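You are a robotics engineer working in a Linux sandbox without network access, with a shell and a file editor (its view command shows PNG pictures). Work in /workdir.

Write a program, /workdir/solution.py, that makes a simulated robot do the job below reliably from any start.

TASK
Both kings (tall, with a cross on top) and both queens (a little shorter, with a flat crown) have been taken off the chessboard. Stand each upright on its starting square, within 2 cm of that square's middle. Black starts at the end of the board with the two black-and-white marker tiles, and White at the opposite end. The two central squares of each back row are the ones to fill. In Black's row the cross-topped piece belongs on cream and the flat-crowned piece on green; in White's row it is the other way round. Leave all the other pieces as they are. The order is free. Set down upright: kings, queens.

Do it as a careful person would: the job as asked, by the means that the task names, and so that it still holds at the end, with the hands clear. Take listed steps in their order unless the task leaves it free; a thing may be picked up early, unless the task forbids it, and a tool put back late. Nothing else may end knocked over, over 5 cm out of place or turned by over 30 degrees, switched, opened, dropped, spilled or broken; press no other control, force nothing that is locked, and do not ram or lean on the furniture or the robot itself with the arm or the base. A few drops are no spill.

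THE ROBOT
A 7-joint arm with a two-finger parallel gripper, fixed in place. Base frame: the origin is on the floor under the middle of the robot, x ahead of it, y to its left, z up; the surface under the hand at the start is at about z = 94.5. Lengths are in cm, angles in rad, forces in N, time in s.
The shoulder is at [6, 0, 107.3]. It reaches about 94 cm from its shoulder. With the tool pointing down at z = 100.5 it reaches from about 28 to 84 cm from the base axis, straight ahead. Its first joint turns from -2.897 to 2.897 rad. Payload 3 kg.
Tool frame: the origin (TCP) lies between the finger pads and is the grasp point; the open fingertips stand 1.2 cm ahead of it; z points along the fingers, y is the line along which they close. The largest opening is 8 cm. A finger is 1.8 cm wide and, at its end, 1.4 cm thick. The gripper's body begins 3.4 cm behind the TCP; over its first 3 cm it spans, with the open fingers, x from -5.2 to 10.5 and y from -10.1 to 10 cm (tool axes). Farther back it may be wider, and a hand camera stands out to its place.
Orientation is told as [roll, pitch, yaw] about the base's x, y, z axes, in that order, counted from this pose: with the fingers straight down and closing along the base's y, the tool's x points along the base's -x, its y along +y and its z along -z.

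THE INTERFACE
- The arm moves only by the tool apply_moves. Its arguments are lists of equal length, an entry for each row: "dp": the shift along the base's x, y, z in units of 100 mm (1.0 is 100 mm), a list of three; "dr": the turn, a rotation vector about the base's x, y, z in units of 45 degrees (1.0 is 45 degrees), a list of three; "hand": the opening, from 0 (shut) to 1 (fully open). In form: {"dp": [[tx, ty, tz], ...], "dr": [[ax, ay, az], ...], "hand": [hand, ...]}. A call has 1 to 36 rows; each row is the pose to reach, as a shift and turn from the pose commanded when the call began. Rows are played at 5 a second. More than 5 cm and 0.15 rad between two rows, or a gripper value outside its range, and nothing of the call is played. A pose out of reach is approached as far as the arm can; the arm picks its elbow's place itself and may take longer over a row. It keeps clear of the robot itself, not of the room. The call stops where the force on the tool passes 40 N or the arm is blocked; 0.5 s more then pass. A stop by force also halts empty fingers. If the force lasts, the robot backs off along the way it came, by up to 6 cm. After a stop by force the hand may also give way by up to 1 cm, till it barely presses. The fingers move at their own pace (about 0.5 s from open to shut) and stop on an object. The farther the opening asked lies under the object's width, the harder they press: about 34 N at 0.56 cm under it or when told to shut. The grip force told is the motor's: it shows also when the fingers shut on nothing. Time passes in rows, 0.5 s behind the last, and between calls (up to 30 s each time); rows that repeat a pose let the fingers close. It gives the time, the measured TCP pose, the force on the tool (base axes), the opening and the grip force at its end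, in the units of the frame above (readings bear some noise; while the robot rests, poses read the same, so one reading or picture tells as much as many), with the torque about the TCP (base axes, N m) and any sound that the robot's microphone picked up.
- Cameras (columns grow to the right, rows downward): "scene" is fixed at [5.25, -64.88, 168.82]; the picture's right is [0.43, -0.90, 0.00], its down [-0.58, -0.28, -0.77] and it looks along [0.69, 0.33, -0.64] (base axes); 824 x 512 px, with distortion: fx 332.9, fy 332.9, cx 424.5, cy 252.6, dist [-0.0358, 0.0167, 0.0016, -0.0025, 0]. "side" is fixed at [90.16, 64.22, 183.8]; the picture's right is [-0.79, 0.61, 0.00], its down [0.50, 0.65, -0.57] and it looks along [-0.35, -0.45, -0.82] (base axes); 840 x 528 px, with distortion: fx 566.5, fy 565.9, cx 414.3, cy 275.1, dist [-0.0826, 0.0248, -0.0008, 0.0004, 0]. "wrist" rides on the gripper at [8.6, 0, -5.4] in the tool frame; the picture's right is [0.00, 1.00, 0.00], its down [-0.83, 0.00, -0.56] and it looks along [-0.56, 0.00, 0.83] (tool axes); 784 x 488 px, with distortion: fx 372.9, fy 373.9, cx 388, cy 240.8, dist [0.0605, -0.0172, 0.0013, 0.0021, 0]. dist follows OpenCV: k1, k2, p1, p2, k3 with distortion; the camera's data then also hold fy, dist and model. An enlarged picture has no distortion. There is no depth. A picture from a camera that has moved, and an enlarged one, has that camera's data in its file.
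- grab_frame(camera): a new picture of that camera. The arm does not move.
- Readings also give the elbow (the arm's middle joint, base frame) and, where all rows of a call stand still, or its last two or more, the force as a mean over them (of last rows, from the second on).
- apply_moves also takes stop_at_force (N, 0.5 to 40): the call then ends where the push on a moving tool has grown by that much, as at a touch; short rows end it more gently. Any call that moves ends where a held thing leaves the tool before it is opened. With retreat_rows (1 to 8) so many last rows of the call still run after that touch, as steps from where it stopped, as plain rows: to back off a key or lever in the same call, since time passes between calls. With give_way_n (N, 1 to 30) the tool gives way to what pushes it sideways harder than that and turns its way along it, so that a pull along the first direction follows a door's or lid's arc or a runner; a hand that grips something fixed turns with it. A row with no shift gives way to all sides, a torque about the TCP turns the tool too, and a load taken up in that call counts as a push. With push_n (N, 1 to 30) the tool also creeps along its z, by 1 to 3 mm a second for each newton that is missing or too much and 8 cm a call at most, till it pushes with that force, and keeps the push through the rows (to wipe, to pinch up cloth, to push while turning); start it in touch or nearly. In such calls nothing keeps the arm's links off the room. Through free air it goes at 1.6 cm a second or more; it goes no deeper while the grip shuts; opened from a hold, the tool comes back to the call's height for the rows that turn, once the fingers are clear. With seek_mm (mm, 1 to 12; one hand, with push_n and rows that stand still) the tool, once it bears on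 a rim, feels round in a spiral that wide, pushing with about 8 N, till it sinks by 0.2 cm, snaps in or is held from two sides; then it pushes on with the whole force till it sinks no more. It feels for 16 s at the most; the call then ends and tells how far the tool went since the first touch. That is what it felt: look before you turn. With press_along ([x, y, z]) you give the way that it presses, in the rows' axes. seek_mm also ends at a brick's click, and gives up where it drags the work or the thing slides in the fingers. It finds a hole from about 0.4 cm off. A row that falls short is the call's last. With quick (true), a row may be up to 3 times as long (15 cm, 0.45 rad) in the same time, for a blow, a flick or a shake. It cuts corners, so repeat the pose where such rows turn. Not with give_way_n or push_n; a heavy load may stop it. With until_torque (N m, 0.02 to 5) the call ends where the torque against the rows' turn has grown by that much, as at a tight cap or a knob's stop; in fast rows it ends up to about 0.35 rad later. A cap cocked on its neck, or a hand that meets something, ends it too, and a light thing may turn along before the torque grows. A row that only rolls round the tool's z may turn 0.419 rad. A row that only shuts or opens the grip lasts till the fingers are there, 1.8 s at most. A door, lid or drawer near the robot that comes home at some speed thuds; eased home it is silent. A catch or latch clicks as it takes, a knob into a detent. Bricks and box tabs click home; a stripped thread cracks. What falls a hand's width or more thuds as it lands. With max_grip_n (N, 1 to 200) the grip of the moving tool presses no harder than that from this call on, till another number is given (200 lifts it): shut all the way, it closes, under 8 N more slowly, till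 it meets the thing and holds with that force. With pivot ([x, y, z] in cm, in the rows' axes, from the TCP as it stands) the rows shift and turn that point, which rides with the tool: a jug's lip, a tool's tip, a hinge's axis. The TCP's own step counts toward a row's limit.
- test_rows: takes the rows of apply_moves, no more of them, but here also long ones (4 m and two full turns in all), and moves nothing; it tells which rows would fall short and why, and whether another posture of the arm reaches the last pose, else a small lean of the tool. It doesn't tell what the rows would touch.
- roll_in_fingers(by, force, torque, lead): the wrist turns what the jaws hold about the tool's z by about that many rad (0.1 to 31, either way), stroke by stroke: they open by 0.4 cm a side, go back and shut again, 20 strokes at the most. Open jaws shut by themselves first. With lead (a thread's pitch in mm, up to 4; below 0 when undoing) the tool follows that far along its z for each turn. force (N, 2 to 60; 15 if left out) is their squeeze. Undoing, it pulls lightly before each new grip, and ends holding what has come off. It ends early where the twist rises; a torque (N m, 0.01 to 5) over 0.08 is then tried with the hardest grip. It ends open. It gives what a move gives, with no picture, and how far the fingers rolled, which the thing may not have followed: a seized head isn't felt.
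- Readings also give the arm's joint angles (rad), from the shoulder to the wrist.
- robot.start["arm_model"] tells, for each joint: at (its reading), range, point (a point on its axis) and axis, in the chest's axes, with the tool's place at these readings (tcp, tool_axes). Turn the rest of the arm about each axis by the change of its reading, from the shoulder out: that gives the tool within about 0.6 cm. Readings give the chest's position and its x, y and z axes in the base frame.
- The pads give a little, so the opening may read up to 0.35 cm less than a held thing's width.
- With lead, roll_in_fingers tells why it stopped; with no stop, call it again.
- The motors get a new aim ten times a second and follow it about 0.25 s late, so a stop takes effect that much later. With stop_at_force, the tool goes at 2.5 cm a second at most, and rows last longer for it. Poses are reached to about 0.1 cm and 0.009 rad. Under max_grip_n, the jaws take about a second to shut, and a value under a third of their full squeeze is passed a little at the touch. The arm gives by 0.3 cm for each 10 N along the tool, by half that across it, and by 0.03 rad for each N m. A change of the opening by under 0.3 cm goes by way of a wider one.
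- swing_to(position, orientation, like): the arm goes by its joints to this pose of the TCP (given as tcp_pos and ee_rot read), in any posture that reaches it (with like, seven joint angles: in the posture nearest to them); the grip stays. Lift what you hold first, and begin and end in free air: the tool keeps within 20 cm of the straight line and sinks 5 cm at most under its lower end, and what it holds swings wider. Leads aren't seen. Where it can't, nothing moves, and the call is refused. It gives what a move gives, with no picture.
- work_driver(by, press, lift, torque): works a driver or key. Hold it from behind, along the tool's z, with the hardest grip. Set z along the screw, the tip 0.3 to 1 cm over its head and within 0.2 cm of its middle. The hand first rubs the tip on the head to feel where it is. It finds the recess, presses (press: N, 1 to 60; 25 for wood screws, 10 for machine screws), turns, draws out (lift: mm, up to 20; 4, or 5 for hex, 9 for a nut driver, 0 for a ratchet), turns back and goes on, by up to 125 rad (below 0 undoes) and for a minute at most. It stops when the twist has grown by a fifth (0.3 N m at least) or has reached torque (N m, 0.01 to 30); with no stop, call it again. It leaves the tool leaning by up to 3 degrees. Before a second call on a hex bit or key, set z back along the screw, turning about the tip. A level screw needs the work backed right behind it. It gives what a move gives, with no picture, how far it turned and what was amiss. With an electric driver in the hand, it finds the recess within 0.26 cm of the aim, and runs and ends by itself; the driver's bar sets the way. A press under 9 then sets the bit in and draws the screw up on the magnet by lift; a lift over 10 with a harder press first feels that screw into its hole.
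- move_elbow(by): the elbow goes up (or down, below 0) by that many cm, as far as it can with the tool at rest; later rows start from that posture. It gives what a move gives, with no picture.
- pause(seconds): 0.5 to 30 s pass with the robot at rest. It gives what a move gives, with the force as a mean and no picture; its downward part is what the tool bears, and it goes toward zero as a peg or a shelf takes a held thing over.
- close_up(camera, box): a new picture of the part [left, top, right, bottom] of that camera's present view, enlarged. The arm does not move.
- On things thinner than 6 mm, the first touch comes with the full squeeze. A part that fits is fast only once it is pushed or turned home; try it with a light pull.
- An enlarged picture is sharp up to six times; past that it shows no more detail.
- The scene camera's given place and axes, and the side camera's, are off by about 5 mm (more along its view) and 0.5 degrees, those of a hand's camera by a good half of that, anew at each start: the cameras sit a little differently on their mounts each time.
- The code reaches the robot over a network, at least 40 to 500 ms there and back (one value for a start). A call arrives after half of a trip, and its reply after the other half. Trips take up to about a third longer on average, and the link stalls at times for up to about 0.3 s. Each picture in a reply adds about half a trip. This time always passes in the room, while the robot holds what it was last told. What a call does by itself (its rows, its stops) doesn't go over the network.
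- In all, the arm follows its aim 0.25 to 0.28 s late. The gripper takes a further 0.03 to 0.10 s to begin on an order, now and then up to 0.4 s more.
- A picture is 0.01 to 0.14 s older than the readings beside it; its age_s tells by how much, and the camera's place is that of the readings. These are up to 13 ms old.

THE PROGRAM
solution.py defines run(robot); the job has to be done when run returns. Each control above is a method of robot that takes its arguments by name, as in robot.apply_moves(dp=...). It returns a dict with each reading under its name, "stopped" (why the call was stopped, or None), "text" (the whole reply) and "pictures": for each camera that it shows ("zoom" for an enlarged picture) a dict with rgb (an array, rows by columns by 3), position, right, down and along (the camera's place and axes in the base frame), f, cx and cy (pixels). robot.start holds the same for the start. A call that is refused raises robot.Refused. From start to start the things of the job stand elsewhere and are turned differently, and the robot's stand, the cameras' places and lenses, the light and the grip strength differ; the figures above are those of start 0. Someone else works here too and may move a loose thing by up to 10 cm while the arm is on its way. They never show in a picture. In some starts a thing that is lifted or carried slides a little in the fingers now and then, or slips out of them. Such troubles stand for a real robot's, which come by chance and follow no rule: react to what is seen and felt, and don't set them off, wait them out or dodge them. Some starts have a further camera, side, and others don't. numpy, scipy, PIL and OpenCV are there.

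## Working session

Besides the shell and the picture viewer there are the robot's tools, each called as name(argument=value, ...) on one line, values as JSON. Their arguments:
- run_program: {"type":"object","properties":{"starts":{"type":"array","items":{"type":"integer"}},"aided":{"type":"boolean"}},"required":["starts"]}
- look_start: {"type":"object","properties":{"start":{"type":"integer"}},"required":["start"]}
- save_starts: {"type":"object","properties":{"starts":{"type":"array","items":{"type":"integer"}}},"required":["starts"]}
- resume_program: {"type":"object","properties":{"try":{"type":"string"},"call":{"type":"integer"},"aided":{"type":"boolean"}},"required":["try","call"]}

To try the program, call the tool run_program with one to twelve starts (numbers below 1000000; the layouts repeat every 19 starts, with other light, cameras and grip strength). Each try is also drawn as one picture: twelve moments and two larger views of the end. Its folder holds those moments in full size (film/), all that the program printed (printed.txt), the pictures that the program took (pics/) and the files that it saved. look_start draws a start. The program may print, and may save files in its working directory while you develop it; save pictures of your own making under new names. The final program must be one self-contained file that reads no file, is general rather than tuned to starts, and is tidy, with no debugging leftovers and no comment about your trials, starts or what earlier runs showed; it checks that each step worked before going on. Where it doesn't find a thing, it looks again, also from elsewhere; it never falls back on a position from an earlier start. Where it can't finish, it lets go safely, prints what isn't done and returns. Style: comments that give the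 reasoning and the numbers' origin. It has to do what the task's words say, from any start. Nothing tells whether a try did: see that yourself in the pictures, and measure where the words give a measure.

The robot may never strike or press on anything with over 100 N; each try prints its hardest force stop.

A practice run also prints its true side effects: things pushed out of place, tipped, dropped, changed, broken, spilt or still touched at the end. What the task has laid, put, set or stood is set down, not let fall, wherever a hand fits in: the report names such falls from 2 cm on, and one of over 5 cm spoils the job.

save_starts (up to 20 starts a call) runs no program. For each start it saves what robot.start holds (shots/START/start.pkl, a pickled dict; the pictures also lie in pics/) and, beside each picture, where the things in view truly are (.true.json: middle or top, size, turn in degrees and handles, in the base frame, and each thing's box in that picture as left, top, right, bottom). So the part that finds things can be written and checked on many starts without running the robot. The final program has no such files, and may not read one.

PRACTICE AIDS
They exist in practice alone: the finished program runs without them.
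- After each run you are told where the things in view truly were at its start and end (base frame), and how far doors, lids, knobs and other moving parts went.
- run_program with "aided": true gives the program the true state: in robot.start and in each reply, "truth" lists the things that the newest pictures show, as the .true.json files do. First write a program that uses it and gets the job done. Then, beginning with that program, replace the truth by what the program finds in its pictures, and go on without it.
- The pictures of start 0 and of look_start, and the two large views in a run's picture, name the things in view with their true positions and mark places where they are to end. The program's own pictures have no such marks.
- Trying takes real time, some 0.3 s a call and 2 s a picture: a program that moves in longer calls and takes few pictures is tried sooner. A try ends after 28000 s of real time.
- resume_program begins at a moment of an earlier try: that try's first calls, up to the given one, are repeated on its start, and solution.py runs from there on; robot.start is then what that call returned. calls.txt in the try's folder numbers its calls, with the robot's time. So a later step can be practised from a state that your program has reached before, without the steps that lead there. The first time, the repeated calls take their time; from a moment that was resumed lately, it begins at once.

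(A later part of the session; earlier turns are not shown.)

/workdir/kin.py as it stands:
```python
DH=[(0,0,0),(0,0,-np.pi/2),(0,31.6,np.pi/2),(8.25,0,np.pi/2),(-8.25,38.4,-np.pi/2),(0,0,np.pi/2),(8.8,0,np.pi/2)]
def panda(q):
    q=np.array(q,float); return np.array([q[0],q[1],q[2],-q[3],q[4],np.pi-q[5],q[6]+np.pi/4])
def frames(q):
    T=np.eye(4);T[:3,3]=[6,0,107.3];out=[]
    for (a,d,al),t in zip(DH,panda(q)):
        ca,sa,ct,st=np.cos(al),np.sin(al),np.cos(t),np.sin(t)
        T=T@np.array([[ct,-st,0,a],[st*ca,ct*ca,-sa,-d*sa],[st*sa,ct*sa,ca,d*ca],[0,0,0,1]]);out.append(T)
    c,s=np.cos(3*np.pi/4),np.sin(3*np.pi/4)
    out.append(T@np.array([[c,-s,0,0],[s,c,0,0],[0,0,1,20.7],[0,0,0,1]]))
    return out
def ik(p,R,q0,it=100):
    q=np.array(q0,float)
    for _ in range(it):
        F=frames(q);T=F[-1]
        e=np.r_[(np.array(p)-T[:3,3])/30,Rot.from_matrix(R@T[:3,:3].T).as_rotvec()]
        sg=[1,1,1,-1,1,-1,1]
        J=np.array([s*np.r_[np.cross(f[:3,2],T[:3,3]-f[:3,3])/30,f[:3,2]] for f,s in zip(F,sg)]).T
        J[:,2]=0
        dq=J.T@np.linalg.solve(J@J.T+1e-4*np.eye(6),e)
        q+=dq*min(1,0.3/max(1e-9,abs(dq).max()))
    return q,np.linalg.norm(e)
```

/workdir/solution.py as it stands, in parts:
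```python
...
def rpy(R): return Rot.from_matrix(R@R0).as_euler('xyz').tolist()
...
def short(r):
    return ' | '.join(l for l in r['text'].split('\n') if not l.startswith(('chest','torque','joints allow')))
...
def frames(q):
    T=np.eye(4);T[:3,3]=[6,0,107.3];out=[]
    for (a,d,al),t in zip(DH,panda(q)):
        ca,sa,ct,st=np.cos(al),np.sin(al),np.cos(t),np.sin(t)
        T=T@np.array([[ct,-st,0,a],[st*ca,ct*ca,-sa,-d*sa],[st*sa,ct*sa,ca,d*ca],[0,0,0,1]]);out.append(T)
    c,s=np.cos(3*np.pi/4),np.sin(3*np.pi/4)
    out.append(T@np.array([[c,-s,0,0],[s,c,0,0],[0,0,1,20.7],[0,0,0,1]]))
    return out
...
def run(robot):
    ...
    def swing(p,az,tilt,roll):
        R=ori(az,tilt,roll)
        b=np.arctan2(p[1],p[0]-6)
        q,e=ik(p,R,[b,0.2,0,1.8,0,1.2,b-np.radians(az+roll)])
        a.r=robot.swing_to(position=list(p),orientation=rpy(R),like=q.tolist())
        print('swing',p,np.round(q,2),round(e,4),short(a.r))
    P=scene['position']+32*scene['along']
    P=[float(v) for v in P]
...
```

```bash
cd /workdir; python3 - <<'E'
s=open('solution.py').read()
s=s.replace("""        a.r=robot.swing_to(position=list(p),orientation=rpy(R),like=q.tolist())
        print('swing',p,np.round(q,2),round(e,4),short(a.r))
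""","""        q0=np.array(a.r['joint angles']); n=int(np.ceil(abs(q-q0)[:4].max()/0.6))
        for i in range(1,n+1):
            qi=q0+(q-q0)*i/n; T=frames(qi)[-1]
            try: a.r=robot.swing_to(position=T[:3,3].tolist(),orientation=rpy(T[:3,:3]),like=qi.tolist())
            except robot.Refused as ex: print('refused',ex)
            print('swing',np.round(T[:3,3],2),np.round(qi,2),round(e,4),short(a.r))
""")
open('solution.py','w').write(s)
E
```

```text
(no output)
```

run_program(starts=[0], aided=true)

```text
start 0: the program ran to its end; ended at 60 s after 36 calls; force stops 0; side effects: none; picture: runs/005_start0/film.png
truly, at the start (base frame, cm): chess king middle [65.0, 1.5, 99.3], turned 122.0 degrees; square e8 top [63.9, 52.1, 98.1], turned 1.0 degrees; chess queen middle [85.9, -6.6, 98.8], turned -3.0 degrees; square d8 top [60.0, 52.0, 98.1], turned 1.0 degrees; chess king middle [43.5, 1.6, 99.3], turned 5.0 degrees; square e1 top [64.4, 24.6, 98.1], turned 1.0 degrees; chess queen middle [53.9, -0.5, 98.8], turned 154.0 degrees; square d1 top [60.5, 24.5, 98.1], turned 1.0 degrees; chess rook middle [48.7, 24.3, 101.7], turned -118.0 degrees; chess pawn middle [48.6, 28.4, 101.1], turned -74.0 degrees; chess knight middle [52.4, 24.5, 101.9], turned 150.0 degrees; chess pawn middle [52.7, 28.3, 101.1], turned -176.0 degrees; chess pawn middle [48.3, 47.8, 101.1], turned -16.0 degrees; chess rook middle [48.1, 51.8, 101.7], turned 90.0 degrees; chess bishop middle [56.7, 24.5, 102.0], turned -179.0 degrees; chess pawn middle [56.5, 28.4, 101.1], turned -2.0 degrees
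truly, at the end (base frame, cm): chess king middle [65.0, 1.5, 99.3], turned 122.0 degrees; square e8 top [63.9, 52.1, 98.1], turned 1.0 degrees; chess queen middle [85.9, -6.6, 98.8], turned -3.0 degrees; square d8 top [60.0, 52.0, 98.1], turned 1.0 degrees; chess king middle [43.5, 1.6, 99.3], turned 5.0 degrees; square e1 top [64.4, 24.6, 98.1], turned 1.0 degrees; chess queen middle [53.9, -0.5, 98.8], turned 154.0 degrees; square d1 top [60.5, 24.5, 98.1], turned 1.0 degrees; clock start key middle [111.9, 3.0, 97.9], slid to -0.0 (shut 0.0, open 0.2); clock reset key middle [114.1, 3.0, 97.9], slid to -0.0 (shut 0.0, open 0.2)
truly, parts that move: top drawer slides from 0 (shut) to 300 (open) mm: 0 at the start, 0 to 0 on the way, 0 at the end; clock start key slides from 0 (shut) to 2 (open) mm: -0 at the start, -0 to -0 on the way, -0 at the end; clock reset key slides from 0 (shut) to 2 (open) mm: -0 at the start, -0 to -0 on the way, -0 at the end; clock lever turns from -4 (shut) to 4 (open) degrees: -3.5 at the start, -3.5 to -3.5 on the way, -3.5 at the end
bow: [0.4, -3.07, 139.22]
go [ 70 -20 120] time: 44.1 | tcp_pos: [70.39, -19.72, 120.24] | ee_rot: [0.002, 0.0, -0.243] | wrist_force: [-0.9, 0.0, 0.2] | mean force: [0.41, -0.02, 0.53] | gripper_width: 0.01 | finger_force: 26.4 | joint angles: [-0.024, 0.429, -0.382, 1.171, 0.157, 1.569, -0.134] | elbow: [26.09, -3.82, 132.78]
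swing [ 70. -20. 120.] [-0.3   0.39  0.    1.2   0.    1.55 -3.15] 0.0 time: 49.1 | tcp_pos: [70.0, -19.96, 119.96] | ee_rot: [0.0, 0.0, 2.848] | wrist_force: [-0.2, 0.1, 0.0] | gripper_width: 0.01 | finger_force: 26.6 | joint angles: [-0.318, 0.391, 0.021, 1.204, -0.007, 1.546, -3.145] | elbow: [24.66, -5.94, 133.52]
go [ 75 -22 115] time: 50.6 | tcp_pos: [74.88, -21.85, 115.01] | ee_rot: [0.0, 0.0, 2.846] | wrist_force: [-0.6, 0.3, 0.4] | mean force: [0.36, 0.01, 0.13] | gripper_width: 0.01 | finger_force: 26.8 | joint angles: [-0.321, 0.611, 0.023, 0.986, -0.012, 1.545, -3.149] | elbow: [29.72, -7.67, 128.35]
swing [ 85. -25. 115.] [-0.31  0.54  0.    1.42  0.02  0.4  -3.16] 0.0 time: 53.0 | tcp_pos: [85.01, -25.02, 115.08] | ee_rot: [-0.002, 0.785, 2.847] | wrist_force: [0.0, 0.3, -0.3] | gripper_width: 0.01 | finger_force: 26.6 | joint angles: [-0.312, 0.539, 0.007, 1.414, 0.021, 0.405, -3.171] | elbow: [28.21, -7.07, 130.15]
go [ 92 -27 112] time: 54.5 | tcp_pos: [91.92, -26.72, 111.84] | ee_rot: [0.005, 0.875, 2.843] | wrist_force: [-0.8, 0.8, 0.0] | mean force: [0.75, 0.04, 0.13] | gripper_width: 0.01 | finger_force: 26.9 | joint angles: [-0.302, 0.859, 0.002, 1.007, -0.007, 0.4, -3.138] | elbow: [33.93, -8.51, 121.34]
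go [ 94.5 -28.  108. ] time: 56.0 | tcp_pos: [94.41, -28.11, 108.03] | ee_rot: [0.0, 0.958, 2.847] | wrist_force: [0.1, -1.1, -0.5] | mean force: [0.55, -0.06, -0.25] | gripper_width: 0.01 | finger_force: 26.5 | joint angles: [-0.319, 1.059, 0.024, 0.794, -0.007, 0.33, -3.159] | elbow: [35.81, -9.66, 115.44]
go [ 95.5 -28.  106. ] time: 57.4 | tcp_pos: [95.52, -28.02, 105.91] | ee_rot: [0.0, 0.958, 2.847] | wrist_force: [-0.7, -0.1, 0.3] | mean force: [0.33, 0.19, 0.09] | gripper_width: 0.01 | finger_force: 26.7 | joint angles: [-0.305, 1.23, 0.003, 0.539, 0.012, 0.415, -3.159] | elbow: [36.97, -9.82, 109.99]
go [ 85 -25 115] time: 60.1 | tcp_pos: [84.65, -24.98, 115.14] | ee_rot: [-0.005, 0.787, 2.841] | wrist_force: [-0.7, 0.6, 0.8] | mean force: [-0.64, 0.26, -0.1] | gripper_width: 0.01 | finger_force: 26.4 | joint angles: [-0.333, 0.525, 0.031, 1.436, -0.003, 0.393, -3.154] | elbow: [27.63, -7.15, 130.51]
```

```bash
cd /workdir; cut -c1-420 runs/005_start0/printed.txt | sed 's/wrist_force.*gripper_width/w/; s/| finger_force.*joint angles/q/; s/time: //' | head -20; python3 - <<'E'
import pickle,cv2,numpy as np
L=lambda n:pickle.load(open(f'runs/005_start0/{n}.pkl','rb'))
ims=[cv2.resize(list(L(f'f{k}')['pictures'].values())[0]['rgb'][:,:,::-1],(784,488)) for k in range(6)]
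ims=[(255*(i/255.)**0.6).astype(np.uint8) for i in ims]
cv2.imwrite('v/b.png',np.vstack([np.hstack(ims[:2]),np.hstack(ims[2:4]),np.hstack(ims[4:])]))
E
```

```text
swing [ 45.06  17.74 134.94] [ 0.32 -0.32  0.08  1.69  0.04  1.77  0.28] 0.2383 2.5 | tcp_pos: [44.99, 17.83, 134.94] | ee_rot: [0.012, 0.005, 0.115] | w: 8.0 q: [0.312, -0.314, 0.084, 1.682, 0.038, 1.773, 0.284] | elbow: [3.84, 0.27, 139.93]
swing [ 52.89  -5.62 139.05] [-0.19 -0.11  0.05  1.36  0.03  1.89 -0.36] 0.2383 4.5 | tcp_pos: [52.85, -5.66, 139.07] | ee_rot: [0.021, -0.011, 0.232] | w: 8.0 q: [-0.147, -0.113, 0.014, 1.36, 0.026, 1.895, -0.356] | elbow: [10.66, -0.72, 139.6]
swing [ 46.16 -31.24 141.5 ] [-0.69  0.09  0.03  1.04  0.01  2.01 -0.99] 0.2383 6.2 | tcp_pos: [46.05, -31.17, 141.52] | ee_rot: [0.007, -0.015, 0.333] | w: 8.0 q: [-0.679, 0.082, 0.01, 1.04, 0.017, 2.016, -0.995] | elbow: [14.59, -6.84, 137.94]
swing [ 25.67 -49.89 142.32] [-1.2   0.29  0.    0.71 -0.    2.14 -1.63] 0.2383 8.0 | tcp_pos: [25.54, -49.85, 142.38] | ee_rot: [-0.003, 0.0, 0.434] | w: 8.0 q: [-1.168, 0.29, -0.047, 0.707, 0.016, 2.142, -1.639] | elbow: [12.44, -15.52, 135.24]
swing [ 25.67 -49.89 142.32] [-1.2   0.29  0.    0.71 -0.    2.14 -2.42] 0.2383 11.0 | tcp_pos: [25.69, -49.82, 142.31] | ee_rot: [-0.003, 0.004, 1.218] | w: 8.0 q: [-1.204, 0.284, 0.014, 0.717, -0.003, 2.135, -2.412] | elbow: [12.14, -15.5, 135.21]
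swing [ 25.67 -49.89 142.32] [-1.2   0.29  0.    0.71 -0.    2.14 -3.2 ] 0.2383 13.3 | tcp_pos: [25.69, -49.92, 142.28] | ee_rot: [0.0, 0.005, 2.007] | w: 8.0 q: [-1.244, 0.286, 0.079, 0.716, -0.026, 2.135, -3.19] | elbow: [11.88, -15.96, 135.48]
go [ 27.41 -54.28 148.31] 15.2 | tcp_pos: [25.8, -50.15, 142.73] | ee_rot: [0.002, 0.003, 2.003] | w: 1.97 q: [-1.225, 0.431, 0.073, 0.45, -0.042, 2.257, -3.189] | elbow: [13.8, -19.16, 132.66] | out of reach, approached as far as the arm can: row 1 (row 1: the arm is stretched; short by 3.1 cm and 0.0 rad)
swing [ 25.67 -49.89 142.32] [-1.2   0.29  0.    0.71 -0.    2.14 -1.63] 0.2383 18.5 | tcp_pos: [25.75, -49.91, 142.33] | ee_rot: [-0.009, 0.002, 0.436] | w: 1.97 q: [-1.136, 0.286, -0.091, 0.716, 0.03, 2.133, -1.642] | elbow: [12.49, -15.51, 135.29]
go [ 27.41 -54.28 148.31] 20.0 | tcp_pos: [25.86, -50.14, 142.74] | ee_rot: [-0.005, 0.002, 0.436] | w: 0.01 q: [-1.157, 0.414, -0.08, 0.48, 0.04, 2.243, -1.642] | elbow: [13.43, -18.6, 132.84] | out of reach, approached as far as the arm can: row 1 (row 1: the arm is stretched; short by 3.4 cm and 0.0 rad)
swing [ 39.12 -41.15 139.52] [-0.86  0.11 -0.05  1.07  0.03  1.96 -1.1 ] 0.0 22.2 | tcp_pos: [39.18, -41.12, 139.55] | ee_rot: [0.005, -0.018, 0.202] | w: 0.01 q: [-0.918, 0.112, 0.021, 1.061, 0.017, 1.963, -1.094] | elbow: [13.36, -9.19, 137.85]
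swing [ 46.35 -26.19 131.74] [-0.55 -0.19 -0.03  1.65  0.01  1.68 -0.55] 0.0 24.0 | tcp_pos: [46.39, -26.18, 131.69] | ee_rot: [0.012, -0.007, -0.028] | w: 0.01 q: [-0.585, -0.192, 0.003, 1.649, 0.014, 1.682, -0.553] | elbow: [7.79, -0.84, 139.98]
swing [ 45. -10. 120.] [-0.25 -0.5   0.    2.24  0.    1.4  -0.01] 0.0 25.9 | tcp_pos: [45.02, -10.01, 120.0] | ee_rot: [-0.002, 0.002, -0.244] | w: 0.01 q: [-0.246, -0.494, -0.003, 2.234, -0.003, 1.403, -0.005] | elbow: [-1.59, 2.1, 138.91]
go [ 55 -10 120] 27.5 | tcp_pos: [55.16, -10.01, 120.0] | ee_rot: [0.005, -0.002, -0.244] | w: 0.01 q: [-0.227, -0.192, 0.021, 1.953, 0.009, 1.379, 0.037] | elbow: [8.4, -0.04, 139.88]
go [ 65 -10 120] 29.2 | tcp_pos: [65.08, -10.05, 119.78] | ee_rot: [-0.003, 0.0, -0.245] | w: 0.01 q: [-0.204, 0.12, 0.04, 1.592, -0.009, 1.431, 0.08] | elbow: [17.59, -2.02, 137.32]
go [ 75 -10 120] 30.9 | tcp_pos: [74.79, -9.94, 120.2] | ee_rot: [-0.003, 0.0, -0.245] | w: 0.01 q: [-0.171, 0.517, 0.045, 1.005, -0.026, 1.621, 0.112] | elbow: [28.66, -3.49, 130.6]
go [ 70  10 120] 33.2 | tcp_pos: [69.78, 10.13, 120.17] | ee_rot: [0.007, -0.002, -0.246] | w: 0.01 q: [0.044, 0.286, 0.136, 1.356, -0.033, 1.496, 0.422] | elbow: [22.62, 1.74, 135.48]
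go [ 70  30 120] 35.4 | tcp_pos: [70.07, 30.23, 119.94] | ee_rot: [-0.004, 0.0, -0.246] | w: 0.01 q: [0.328, 0.606, 0.208, 0.874, -0.12, 1.672, 0.731] | elbow: [28.62, 9.5, 128.64]
go [ 45  30 120] 37.9 | tcp_pos: [45.14, 29.58, 120.09] | ee_rot: [-0.002, 0.0, -0.244] | w: 0.01 q: [0.333, -0.234, 0.281, 1.984, 0.063, 1.384, 0.84] | elbow: [5.68, 2.48, 139.84]
go [ 45 -20 120] 41.6 | tcp_pos: [44.83, -20.31, 119.82] | ee_rot: [0.002, 0.0, -0.243] | w: 0.01 q: [-0.005, -0.422, -0.393, 2.143, -0.159, 1.395, -0.096] | elbow: [0.4, -3.07, 139.22]
go [ 70 -20 120] 44.1 | tcp_pos: [70.39, -19.72, 120.24] | ee_rot: [0.002, 0.0, -0.243] | w: 0.01 q: [-0.024, 0.429, -0.382, 1.171, 0.157, 1.569, -0.134] | elbow: [26.09, -3.82, 132.78]
```

View /workdir/v/b.png

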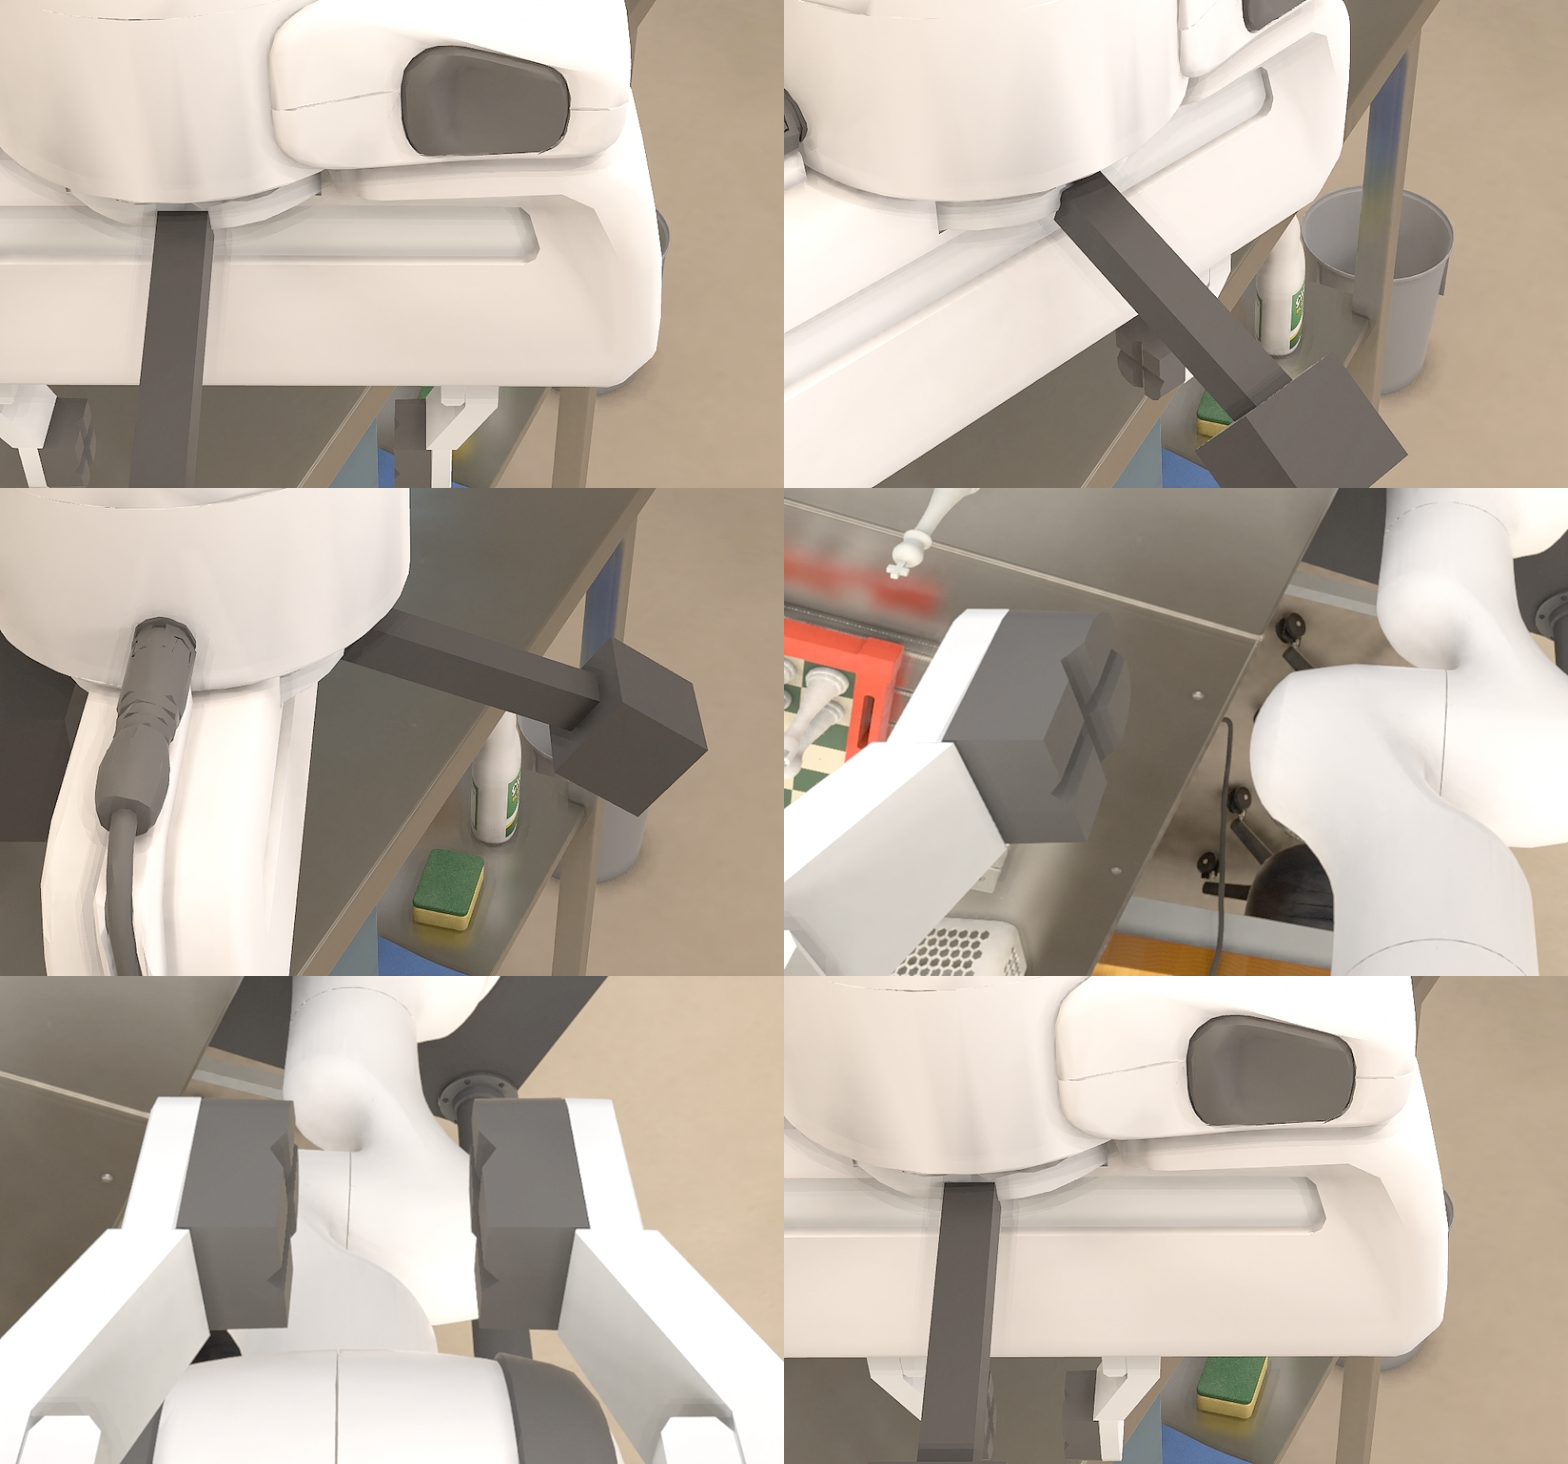

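save_starts(starts=[19,21,32,40,57,100,213,1004,5002,77777,123456,999999,34,53,72,91])

```text
shots/19: start.pkl, pics/000_scene.true.json, pics/000_wrist.true.json, pics/000_side.true.json
shots/21: start.pkl, pics/000_scene.true.json, pics/000_wrist.true.json, pics/000_side.true.json
shots/32: start.pkl, pics/000_scene.true.json, pics/000_wrist.true.json, pics/000_side.true.json
shots/40: start.pkl, pics/000_scene.true.json, pics/000_wrist.true.json, pics/000_side.true.json
shots/57: start.pkl, pics/000_scene.true.json, pics/000_wrist.true.json, pics/000_side.true.json
shots/100: start.pkl, pics/000_scene.true.json, pics/000_wrist.true.json, pics/000_side.true.json
shots/213: start.pkl, pics/000_scene.true.json, pics/000_wrist.true.json, pics/000_side.true.json
shots/1004: start.pkl, pics/000_scene.true.json, pics/000_wrist.true.json, pics/000_side.true.json
shots/5002: start.pkl, pics/000_scene.true.json, pics/000_wrist.true.json, pics/000_side.true.json
shots/77777: start.pkl, pics/000_scene.true.json, pics/000_wrist.true.json, pics/000_side.true.json
shots/123456: start.pkl, pics/000_scene.true.json, pics/000_wrist.true.json, pics/000_side.true.json
shots/999999: start.pkl, pics/000_scene.true.json, pics/000_wrist.true.json, pics/000_side.true.json
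shots/34: start.pkl, pics/000_scene.true.json, pics/000_wrist.true.json, pics/000_side.true.json
shots/53: start.pkl, pics/000_scene.true.json, pics/000_wrist.true.json, pics/000_side.true.json
shots/72: start.pkl, pics/000_scene.true.json, pics/000_wrist.true.json, pics/000_side.true.json
shots/91: start.pkl, pics/000_scene.true.json, pics/000_wrist.true.json, pics/000_side.true.json
```

```bash
cd /workdir; python3 - <<'E'
import pickle,json,sys,glob,os
for i in sorted((int(d) for d in os.listdir('shots')),key=lambda i:(i%19,i)):
    if not any(int(d)%19==i%19 and int(d)>18 for d in os.listdir('shots')): continue
    s=pickle.load(open(f'shots/{i}/start.pkl','rb'))
    seen={}
    for f in glob.glob(f'shots/{i}/pics/*.true.json'):
        for t in json.load(open(f))['things']:
            seen[(t['name'],tuple(t.get('centre',t.get('top'))))]=t
    print(i%19,i,s['tcp_pos'],s['chest position'][2],len(s['pictures']),s['pictures']['scene']['position'],round(s['pictures']['wrist']['f']),[k[1] for k in sorted(seen) if 'king' in k[0] or 'd8' in k[0]])
E
```

```text
0 0 [27.59, 31.42, 129.24] 107.3 3 [  5.25 -64.88 168.82] 373 [(43.5, 1.6, 99.3), (65.0, 1.5, 99.3), (60.0, 52.0, 98.1)]
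0 19 [44.19, 34.3, 128.24] 107.31 3 [  5.26 -49.83 168.88] 373 [(43.5, 1.6, 99.3), (65.0, 1.5, 99.3), (60.0, 52.0, 98.1)]
0 57 [40.93, -12.62, 126.65] 107.29 3 [ 22.08  49.74 152.82] 373 [(43.5, 1.6, 99.3), (65.0, 1.5, 99.3), (60.0, 52.0, 98.1)]
2 2 [31.06, 22.95, 120.45] 107.29 3 [  5.17 -49.79 152.82] 373 [(59.0, -21.8, 99.3), (99.6, 3.6, 99.3), (45.4, 42.7, 98.1)]
2 21 [49.34, -10.66, 127.79] 107.3 3 [  5.07  64.72 152.85] 373 [(59.0, -21.8, 99.3), (99.6, 3.6, 99.3), (45.4, 42.7, 98.1)]
2 40 [54.92, -9.9, 120.14] 107.3 3 [ 39.99  64.75 152.8 ] 373 [(59.0, -21.8, 99.3), (99.6, 3.6, 99.3), (45.4, 42.7, 98.1)]
4 4 [41.72, 1.82, 118.52] 107.3 3 [ 22.16 -64.82 152.79] 373 [(32.5, -27.3, 99.3), (65.9, -59.0, 99.3), (77.5, -17.1, 98.1)]
4 213 [39.32, -15.14, 121.59] 107.31 3 [ 39.94 -64.87 168.73] 373 [(32.5, -27.3, 99.3), (65.9, -58.9, 99.3), (77.5, -17.1, 98.1)]
5 5 [51.41, -15.1, 122.09] 107.32 3 [ 39.96 -64.85 168.73] 373 [(24.2, -36.9, 99.3), (57.1, -63.8, 99.3), (78.7, -11.3, 98.1)]
5 100 [35.25, -27.11, 124.02] 107.31 3 [ 39.99 -49.94 152.7 ] 373 [(24.2, -36.9, 99.3), (57.1, -63.8, 99.3), (78.7, -11.3, 98.1)]
5 5002 [31.9, -36.55, 119.69] 107.3 3 [ 22.11 -49.98 168.71] 373 [(24.2, -36.9, 99.3), (57.1, -63.8, 99.3), (78.7, -11.3, 98.1)]
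10 10 [51.42, -13.57, 124.07] 107.31 3 [  5.28 -64.8  168.95] 373 [(62.0, -7.0, 99.3), (75.0, -7.1, 99.3), (49.7, 42.7, 98.1)]
10 77777 [37.07, -9.59, 119.53] 107.31 3 [ 40.06 -49.72 168.84] 373 [(62.0, -7.0, 99.3), (75.0, -7.1, 99.3), (49.7, 42.7, 98.1)]
10 999999 [34.96, 28.73, 118.56] 107.3 3 [ 40.15  49.92 152.73] 373 [(62.0, -7.0, 99.3), (75.0, -7.1, 99.3), (49.7, 42.7, 98.1)]
13 13 [44.82, -1.2, 125.39] 107.3 3 [  5.23  64.8  152.88] 373 [(74.6, 2.2, 99.3), (98.1, -5.5, 99.3), (71.6, 52.7, 98.1)]
13 32 [51.62, -2.15, 128.38] 107.31 3 [  5.09 -64.67 152.99] 373 [(74.6, 2.2, 99.3), (98.1, -5.5, 99.3), (71.6, 52.7, 98.1)]
13 123456 [24.4, 29.6, 123.77] 107.3 3 [  5.28 -49.54 152.82] 373 [(74.6, 2.2, 99.3), (98.1, -5.5, 99.3), (71.6, 52.7, 98.1)]
15 15 [53.06, 17.76, 122.19] 107.31 3 [ 22.29 -64.9  152.87] 373 [(71.4, 28.6, 99.3), (76.2, 6.2, 99.3), (60.0, -49.7, 98.1)]
15 34 [46.11, 28.64, 120.25] 107.28 3 [ 22.2  -64.82 152.82] 373 [(71.4, 28.6, 99.3), (76.2, 6.2, 99.3), (60.0, -49.7, 98.1)]
15 53 [35.05, -19.84, 127.77] 107.29 3 [ 22.14 -64.78 152.81] 373 [(71.4, 28.6, 99.3), (76.2, 6.2, 99.3), (60.0, -49.7, 98.1)]
15 72 [36.04, 17.72, 123.62] 107.31 3 [ 40.24 -49.89 168.8 ] 373 [(71.4, 28.6, 99.3), (76.2, 6.2, 99.3), (60.0, -49.7, 98.1)]
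15 91 [31.11, -23.49, 122.97] 107.29 3 [ 22.2  -64.88 152.78] 373 [(71.4, 28.6, 99.3), (76.2, 6.2, 99.3), (60.0, -49.7, 98.1)]
16 16 [40.78, -23.07, 120.2] 107.29 3 [ 39.92  64.75 152.81] 373 [(62.0, 0.0, 99.3), (67.9, -5.7, 99.3), (44.8, 42.7, 98.1)]
16 1004 [33.87, -15.94, 118.61] 107.3 3 [ 40.12  49.82 168.77] 373 [(62.0, 0.0, 99.3), (67.9, -5.7, 99.3), (44.8, 42.7, 98.1)]
```

```bash
cd /workdir; cat > prof.py <<'E'
import pickle,cv2,numpy as np
from scipy.optimize import least_squares
from scipy.ndimage import map_coordinates,gaussian_filter
L=lambda n:pickle.load(open(f'runs/003_start0/{n}.pkl','rb'))['pictures']['zoom']
def proj(c,P):
    v=P-c['position'];z=v@c['along'];return np.stack([c['cx']+c['f']*(v@c['right'])/z,c['cy']+c['f']*(v@c['down'])/z],-1)
K=np.array([(0,1.58),(0.3,1.6),(0.45,1.42),(0.75,1.4),(0.85,1.22),(2,0.92),(3.5,0.63),(5,0.5),(5.9,0.48),(6.05,0.72),(6.25,0.79),(6.45,0.72),(6.55,0.55),(7.2,0.72),(7.7,0.8),(8.1,0.62),(8.3,0.17),(9.7,0.17)])
Q=np.array([(0,1.58),(0.3,1.6),(0.45,1.42),(0.75,1.4),(0.85,1.22),(2,0.92),(3.5,0.62),(5,0.48),(6.4,0.45),(6.55,0.62),(6.7,0.68),(6.85,0.62),(6.95,0.58),(7.6,0.72),(8.3,0.95),(8.45,0.95),(8.6,0.8)])
def halfw(c,b,prof,rows):
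    h=np.linspace(0,prof[-1,0],400);h=np.sort(np.r_[h,prof[:,0]]);r=np.interp(h,*prof.T)
    ph=np.linspace(0,2*np.pi,120)
    P=b+np.stack([r[:,None]*np.cos(ph),r[:,None]*np.sin(ph),h[:,None]+0*ph],-1)
    return proj(c,P)
def mask(c,b,prof,S=2):
    ph=np.linspace(0,2*np.pi,90);h,r=prof.T
    uv=proj(c,b+np.stack([r[:,None]*np.cos(ph),r[:,None]*np.sin(ph),h[:,None]+0*ph],-1))
    m=np.zeros((c['rgb'].shape[0]*S,c['rgb'].shape[1]*S),np.uint8)
    for i in range(len(h)-1):
        cv2.fillConvexPoly(m,cv2.convexHull(np.round(((np.vstack(uv[i:i+2])+.5)*S-.5)*16).astype(np.int32)),255,8,4)
    return m
def outline(c,b,prof,S=4):
    cs,_=cv2.findContours(mask(c,b,prof,S),cv2.RETR_EXTERNAL,cv2.CHAIN_APPROX_NONE)
    return (max(cs,key=len)[:,0]+.5)/S-.5
if __name__=='__main__':
    from scipy.optimize import minimize
    cams=[L(f'piecez{k}') for k in range(4)]
    B=np.array([(43.5,1.6,94.5),(53.9,-0.5,94.5),(65,1.5,94.5),(85.9,-6.6,94.5)])
    G=[gaussian_filter(np.log(c['rgb'].mean(2)+10),1.0) for c in cams]
    def score(k,b,prof,d=1.5):
        o=outline(cams[k],b,prof,3)
        t=gaussian_filter(np.roll(o,-3,0)-np.roll(o,3,0),(3,0),mode='wrap');t/=np.linalg.norm(t,axis=1)[:,None]+1e-9
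        n=np.c_[-t[:,1],t[:,0]]
        f=lambda p:map_coordinates(G[k],p[:,::-1].T,order=1)
        e=(f(o-d*n)-f(o+d*n))*(1 if k<2 else -1)
        return np.tanh(e/0.5).mean()
    P=[K.copy(),Q.copy()]
    for it,st in enumerate((0.1,0.1,0.06,0.04,0.04,0.02,0.02)):
        for k in range(4):
            best=score(k,B[k],P[k%2])
            for rep in range(6):
              for ax in range(2):
                for s in(-1,1):
                    b=B[k].copy();b[ax]+=s*st;v=score(k,b,P[k%2])
                    if v>best:best=v;B[k]=b
        if it<1: continue
        for t in range(2):
            f=lambda p:score(t,B[t],p)+score(t+2,B[t+2],p)
            best=f(P[t])
            for rng in [slice(8,16),slice(12,16)]+[slice(i,i+1) for i in range(len(P[t]))]:
                for ax in range(2):
                    if ax==0 and (rng.start in(0,5,6,7) or rng.stop==len(P[t])): continue
                    for s in(-1,1):
                        p=P[t].copy();p[rng,ax]+=s*st*(1 if ax==0 else .5)
                        if (np.diff(p[:,0])<0).any():continue
                        v=f(p)
                        if v>best+2e-4:best=v;P[t]=p
        print(it,best,np.round(B[:,:2],2).tolist())
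    for p in P:print(np.round(p,2).tolist())
    ims=[]
    for k in range(4):
        im=cv2.resize((255*(cams[k]['rgb'][:,:,::-1]/255.)**(1 if k<2 else .6)).astype(np.uint8),None,fx=2,fy=2)
        o=outline(cams[k],B[k],P[k%2])
        for p in o[::12]: cv2.circle(im,tuple(np.round(p*2+.5).astype(int)),1,(0,0,255),-1)
        ims.append(im[60:920,630:950])
    cv2.imwrite('v/a.png',np.hstack(ims))
E
time python3 prof.py
```

```text
1 1.049004904184446 [[43.6, 1.6], [54.0, -0.5], [64.9, 1.4], [85.9, -6.7]]
2 1.0655370882390838 [[43.6, 1.6], [54.0, -0.5], [64.9, 1.4], [85.9, -6.7]]
3 1.1524666802351122 [[43.56, 1.6], [53.96, -0.5], [64.9, 1.4], [85.82, -6.66]]
4 1.1689348513628046 [[43.56, 1.6], [53.96, -0.5], [64.9, 1.4], [85.82, -6.66]]
5 1.1752153486262933 [[43.56, 1.6], [53.98, -0.5], [64.9, 1.4], [85.82, -6.66]]
6 1.1752153486262933 [[43.56, 1.6], [53.98, -0.5], [64.9, 1.4], [85.82, -6.66]]
[[0.0, 1.46], [0.42, 1.58], [0.45, 1.42], [0.75, 1.39], [0.75, 1.17], [2.0, 0.87], [3.5, 0.58], [5.0, 0.49], [6.0, 0.54], [6.27, 0.77], [6.37, 0.87], [6.55, 0.77], [6.75, 0.6], [7.3, 0.77], [7.72, 0.91], [8.1, 0.73], [8.4, 0.23], [9.7, 0.18]]
[[0.0, 1.49], [0.36, 1.59], [0.45, 1.42], [0.65, 1.43], [0.77, 1.17], [2.0, 0.84], [3.5, 0.53], [5.0, 0.44], [6.28, 0.48], [6.71, 0.67], [6.8, 0.73], [6.95, 0.7], [7.11, 0.66], [7.52, 0.84], [8.3, 1.12], [8.45, 1.06], [8.6, 0.74]]
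real	0m8.742s
user	0m5.522s
sys	0m3.972s
```

View /workdir/v/a.png

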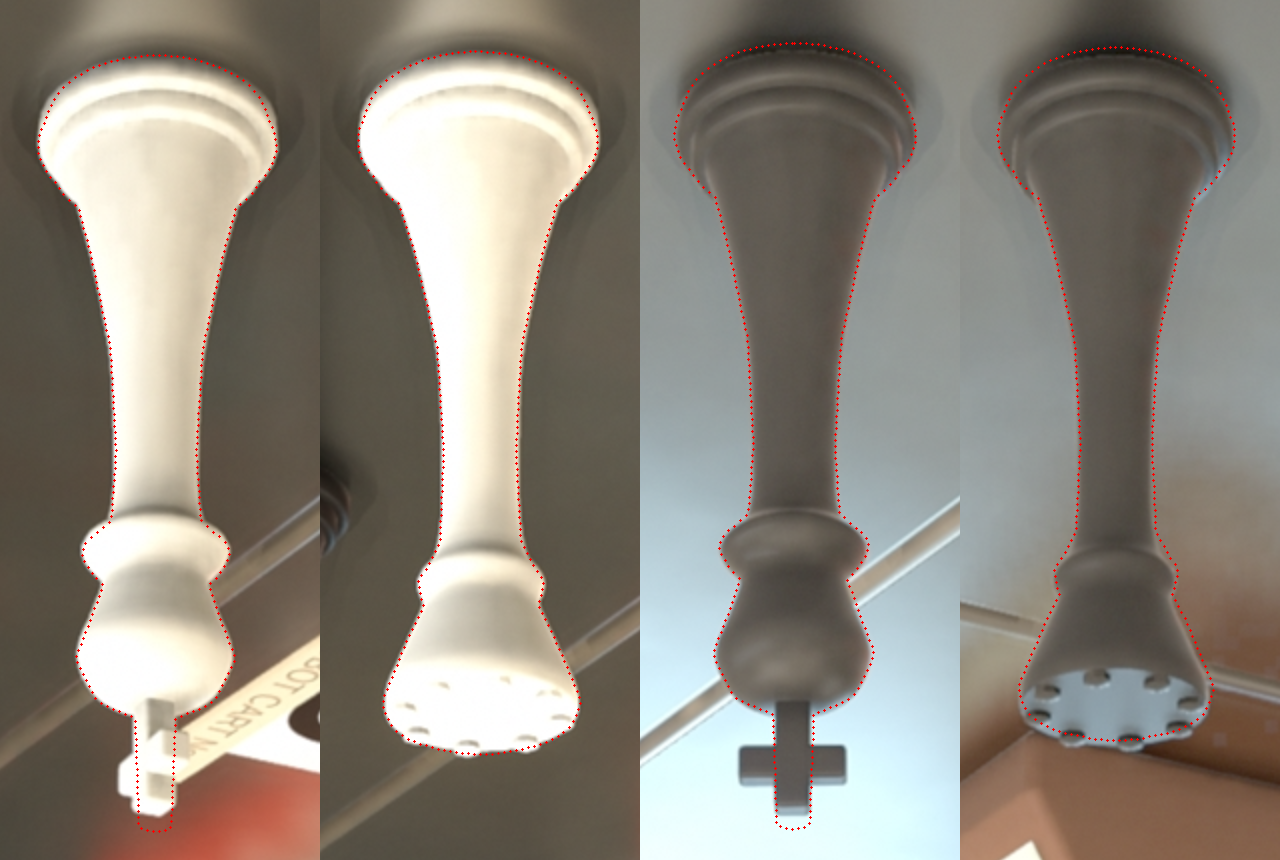

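```bash
cd /workdir; cat base.py kin.py > /tmp/t.py; cat >> /tmp/t.py <<'E'
def proj(c,P):
    v=P-c['position'];z=v@c['along'];x=(v@c['right'])/z;y=(v@c['down'])/z
    if 'dist' in c:
        k1,k2,p1,p2,_=c['dist'];r=x*x+y*y;g=1+k1*r+k2*r*r
        x,y=x*g+2*p1*x*y+p2*(r+2*x*x),y*g+p1*(r+2*y*y)+2*p2*x*y
    return np.stack([c['cx']+c['f']*x,c['cy']+c.get('fy',c['f'])*y],-1),z
SPH=[(1,0,0,3,6.2),(1,0,0,7.5,5.8),(1,0,-7,2,6.2),(1,0,-13,0,6),(1,0,-18,0,6),
(2,0,0,-10,6),(2,2,1.5,-6,5.8),(2,8.25,6,0,5.6),(2,8.25,2,0,5.6),(2,5,3.5,-3,5.8),
(3,0,0,2,5.6),(3,0,0,6,5.6),(3,-4,3,3.5,5.8),(3,-8.25,6.5,1,5.8),(3,-8.25,11,0,6),
(4,0,0,-22,6),(4,0,4,-18,5.2),(4,0,7.5,-13,4),(4,0,8.5,-8,4),(4,0,8,0,5),(4,0,4,0,5.4),
(5,0,0,1,5.2),(5,4.4,0,0,5.2),(5,8.8,3.5,0,5),(5,8.8,-1.5,0,5),(6,0,0,7.5,4.8),(6,4.5,4.5,8.5,3.2)]
BOX=[((-2.2,2.2),(-10.2,10.2),(-6.5,-3.4)),((-3.2,3.2),(-10.4,10.2),(-11,-6.5)),((-5.2,-2),(-1.6,1.6),(-8.4,-3.4)),((6.8,11),(-1.6,1.6),(-8,-3.8)),((3,8),(-.7,.7),(-11,-5))]
def draw(d,S=1):
    c=list(d['pictures'].values())[0];im=np.ascontiguousarray(c['rgb'][:,:,::-1]);F=frames(d['state']['joint angles'])
    for l,x,y,z,r in SPH:
        uv,dep=proj(c,F[l][:3,:3]@[x,y,z]+F[l][:3,3]);cv2.circle(im,tuple(np.round(uv).astype(int)),int(r*c['f']/dep),(255,0,0),1,cv2.LINE_AA)
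    w=d['state']['gripper_width']/2
    fb=[((-.9,.9),(s*w,s*(w+1.4)),(-.9,1.2)) for s in(-1,1)]+[((-1.05,1.05),(s*(w+.7),s*(w+2.6)),(-3.4,-.9)) for s in(-1,1)]
    for b in BOX+fb:
        C=np.array([[b[0][i],b[1][j],b[2][k]] for i in(0,1) for j in(0,1) for k in(0,1)])
        uv=np.round(proj(c,C@F[7][:3,:3].T+F[7][:3,3])[0]).astype(int)
        for i in range(8):
            for m in(1,2,4):
                if not i&m: cv2.line(im,tuple(uv[i]),tuple(uv[i|m]),(0,0,255),1,cv2.LINE_AA)
    return cv2.resize(im,(784,490))
L=lambda n:pickle.load(open(f'runs/{n}.pkl','rb'))
ims=[draw(L(n)) for n in('003_start0/gripA2','003_start0/gripB0','003_start0/gripB3','003_start0/gripA0','003_start0/far','005_start0/arm1')]
cv2.imwrite('v/b.png',np.vstack([np.hstack(ims[:2]),np.hstack(ims[2:4]),np.hstack(ims[4:])]))
E
python3 /tmp/t.py; cp /tmp/t.py overlay.py
```

```text
(no output)
```

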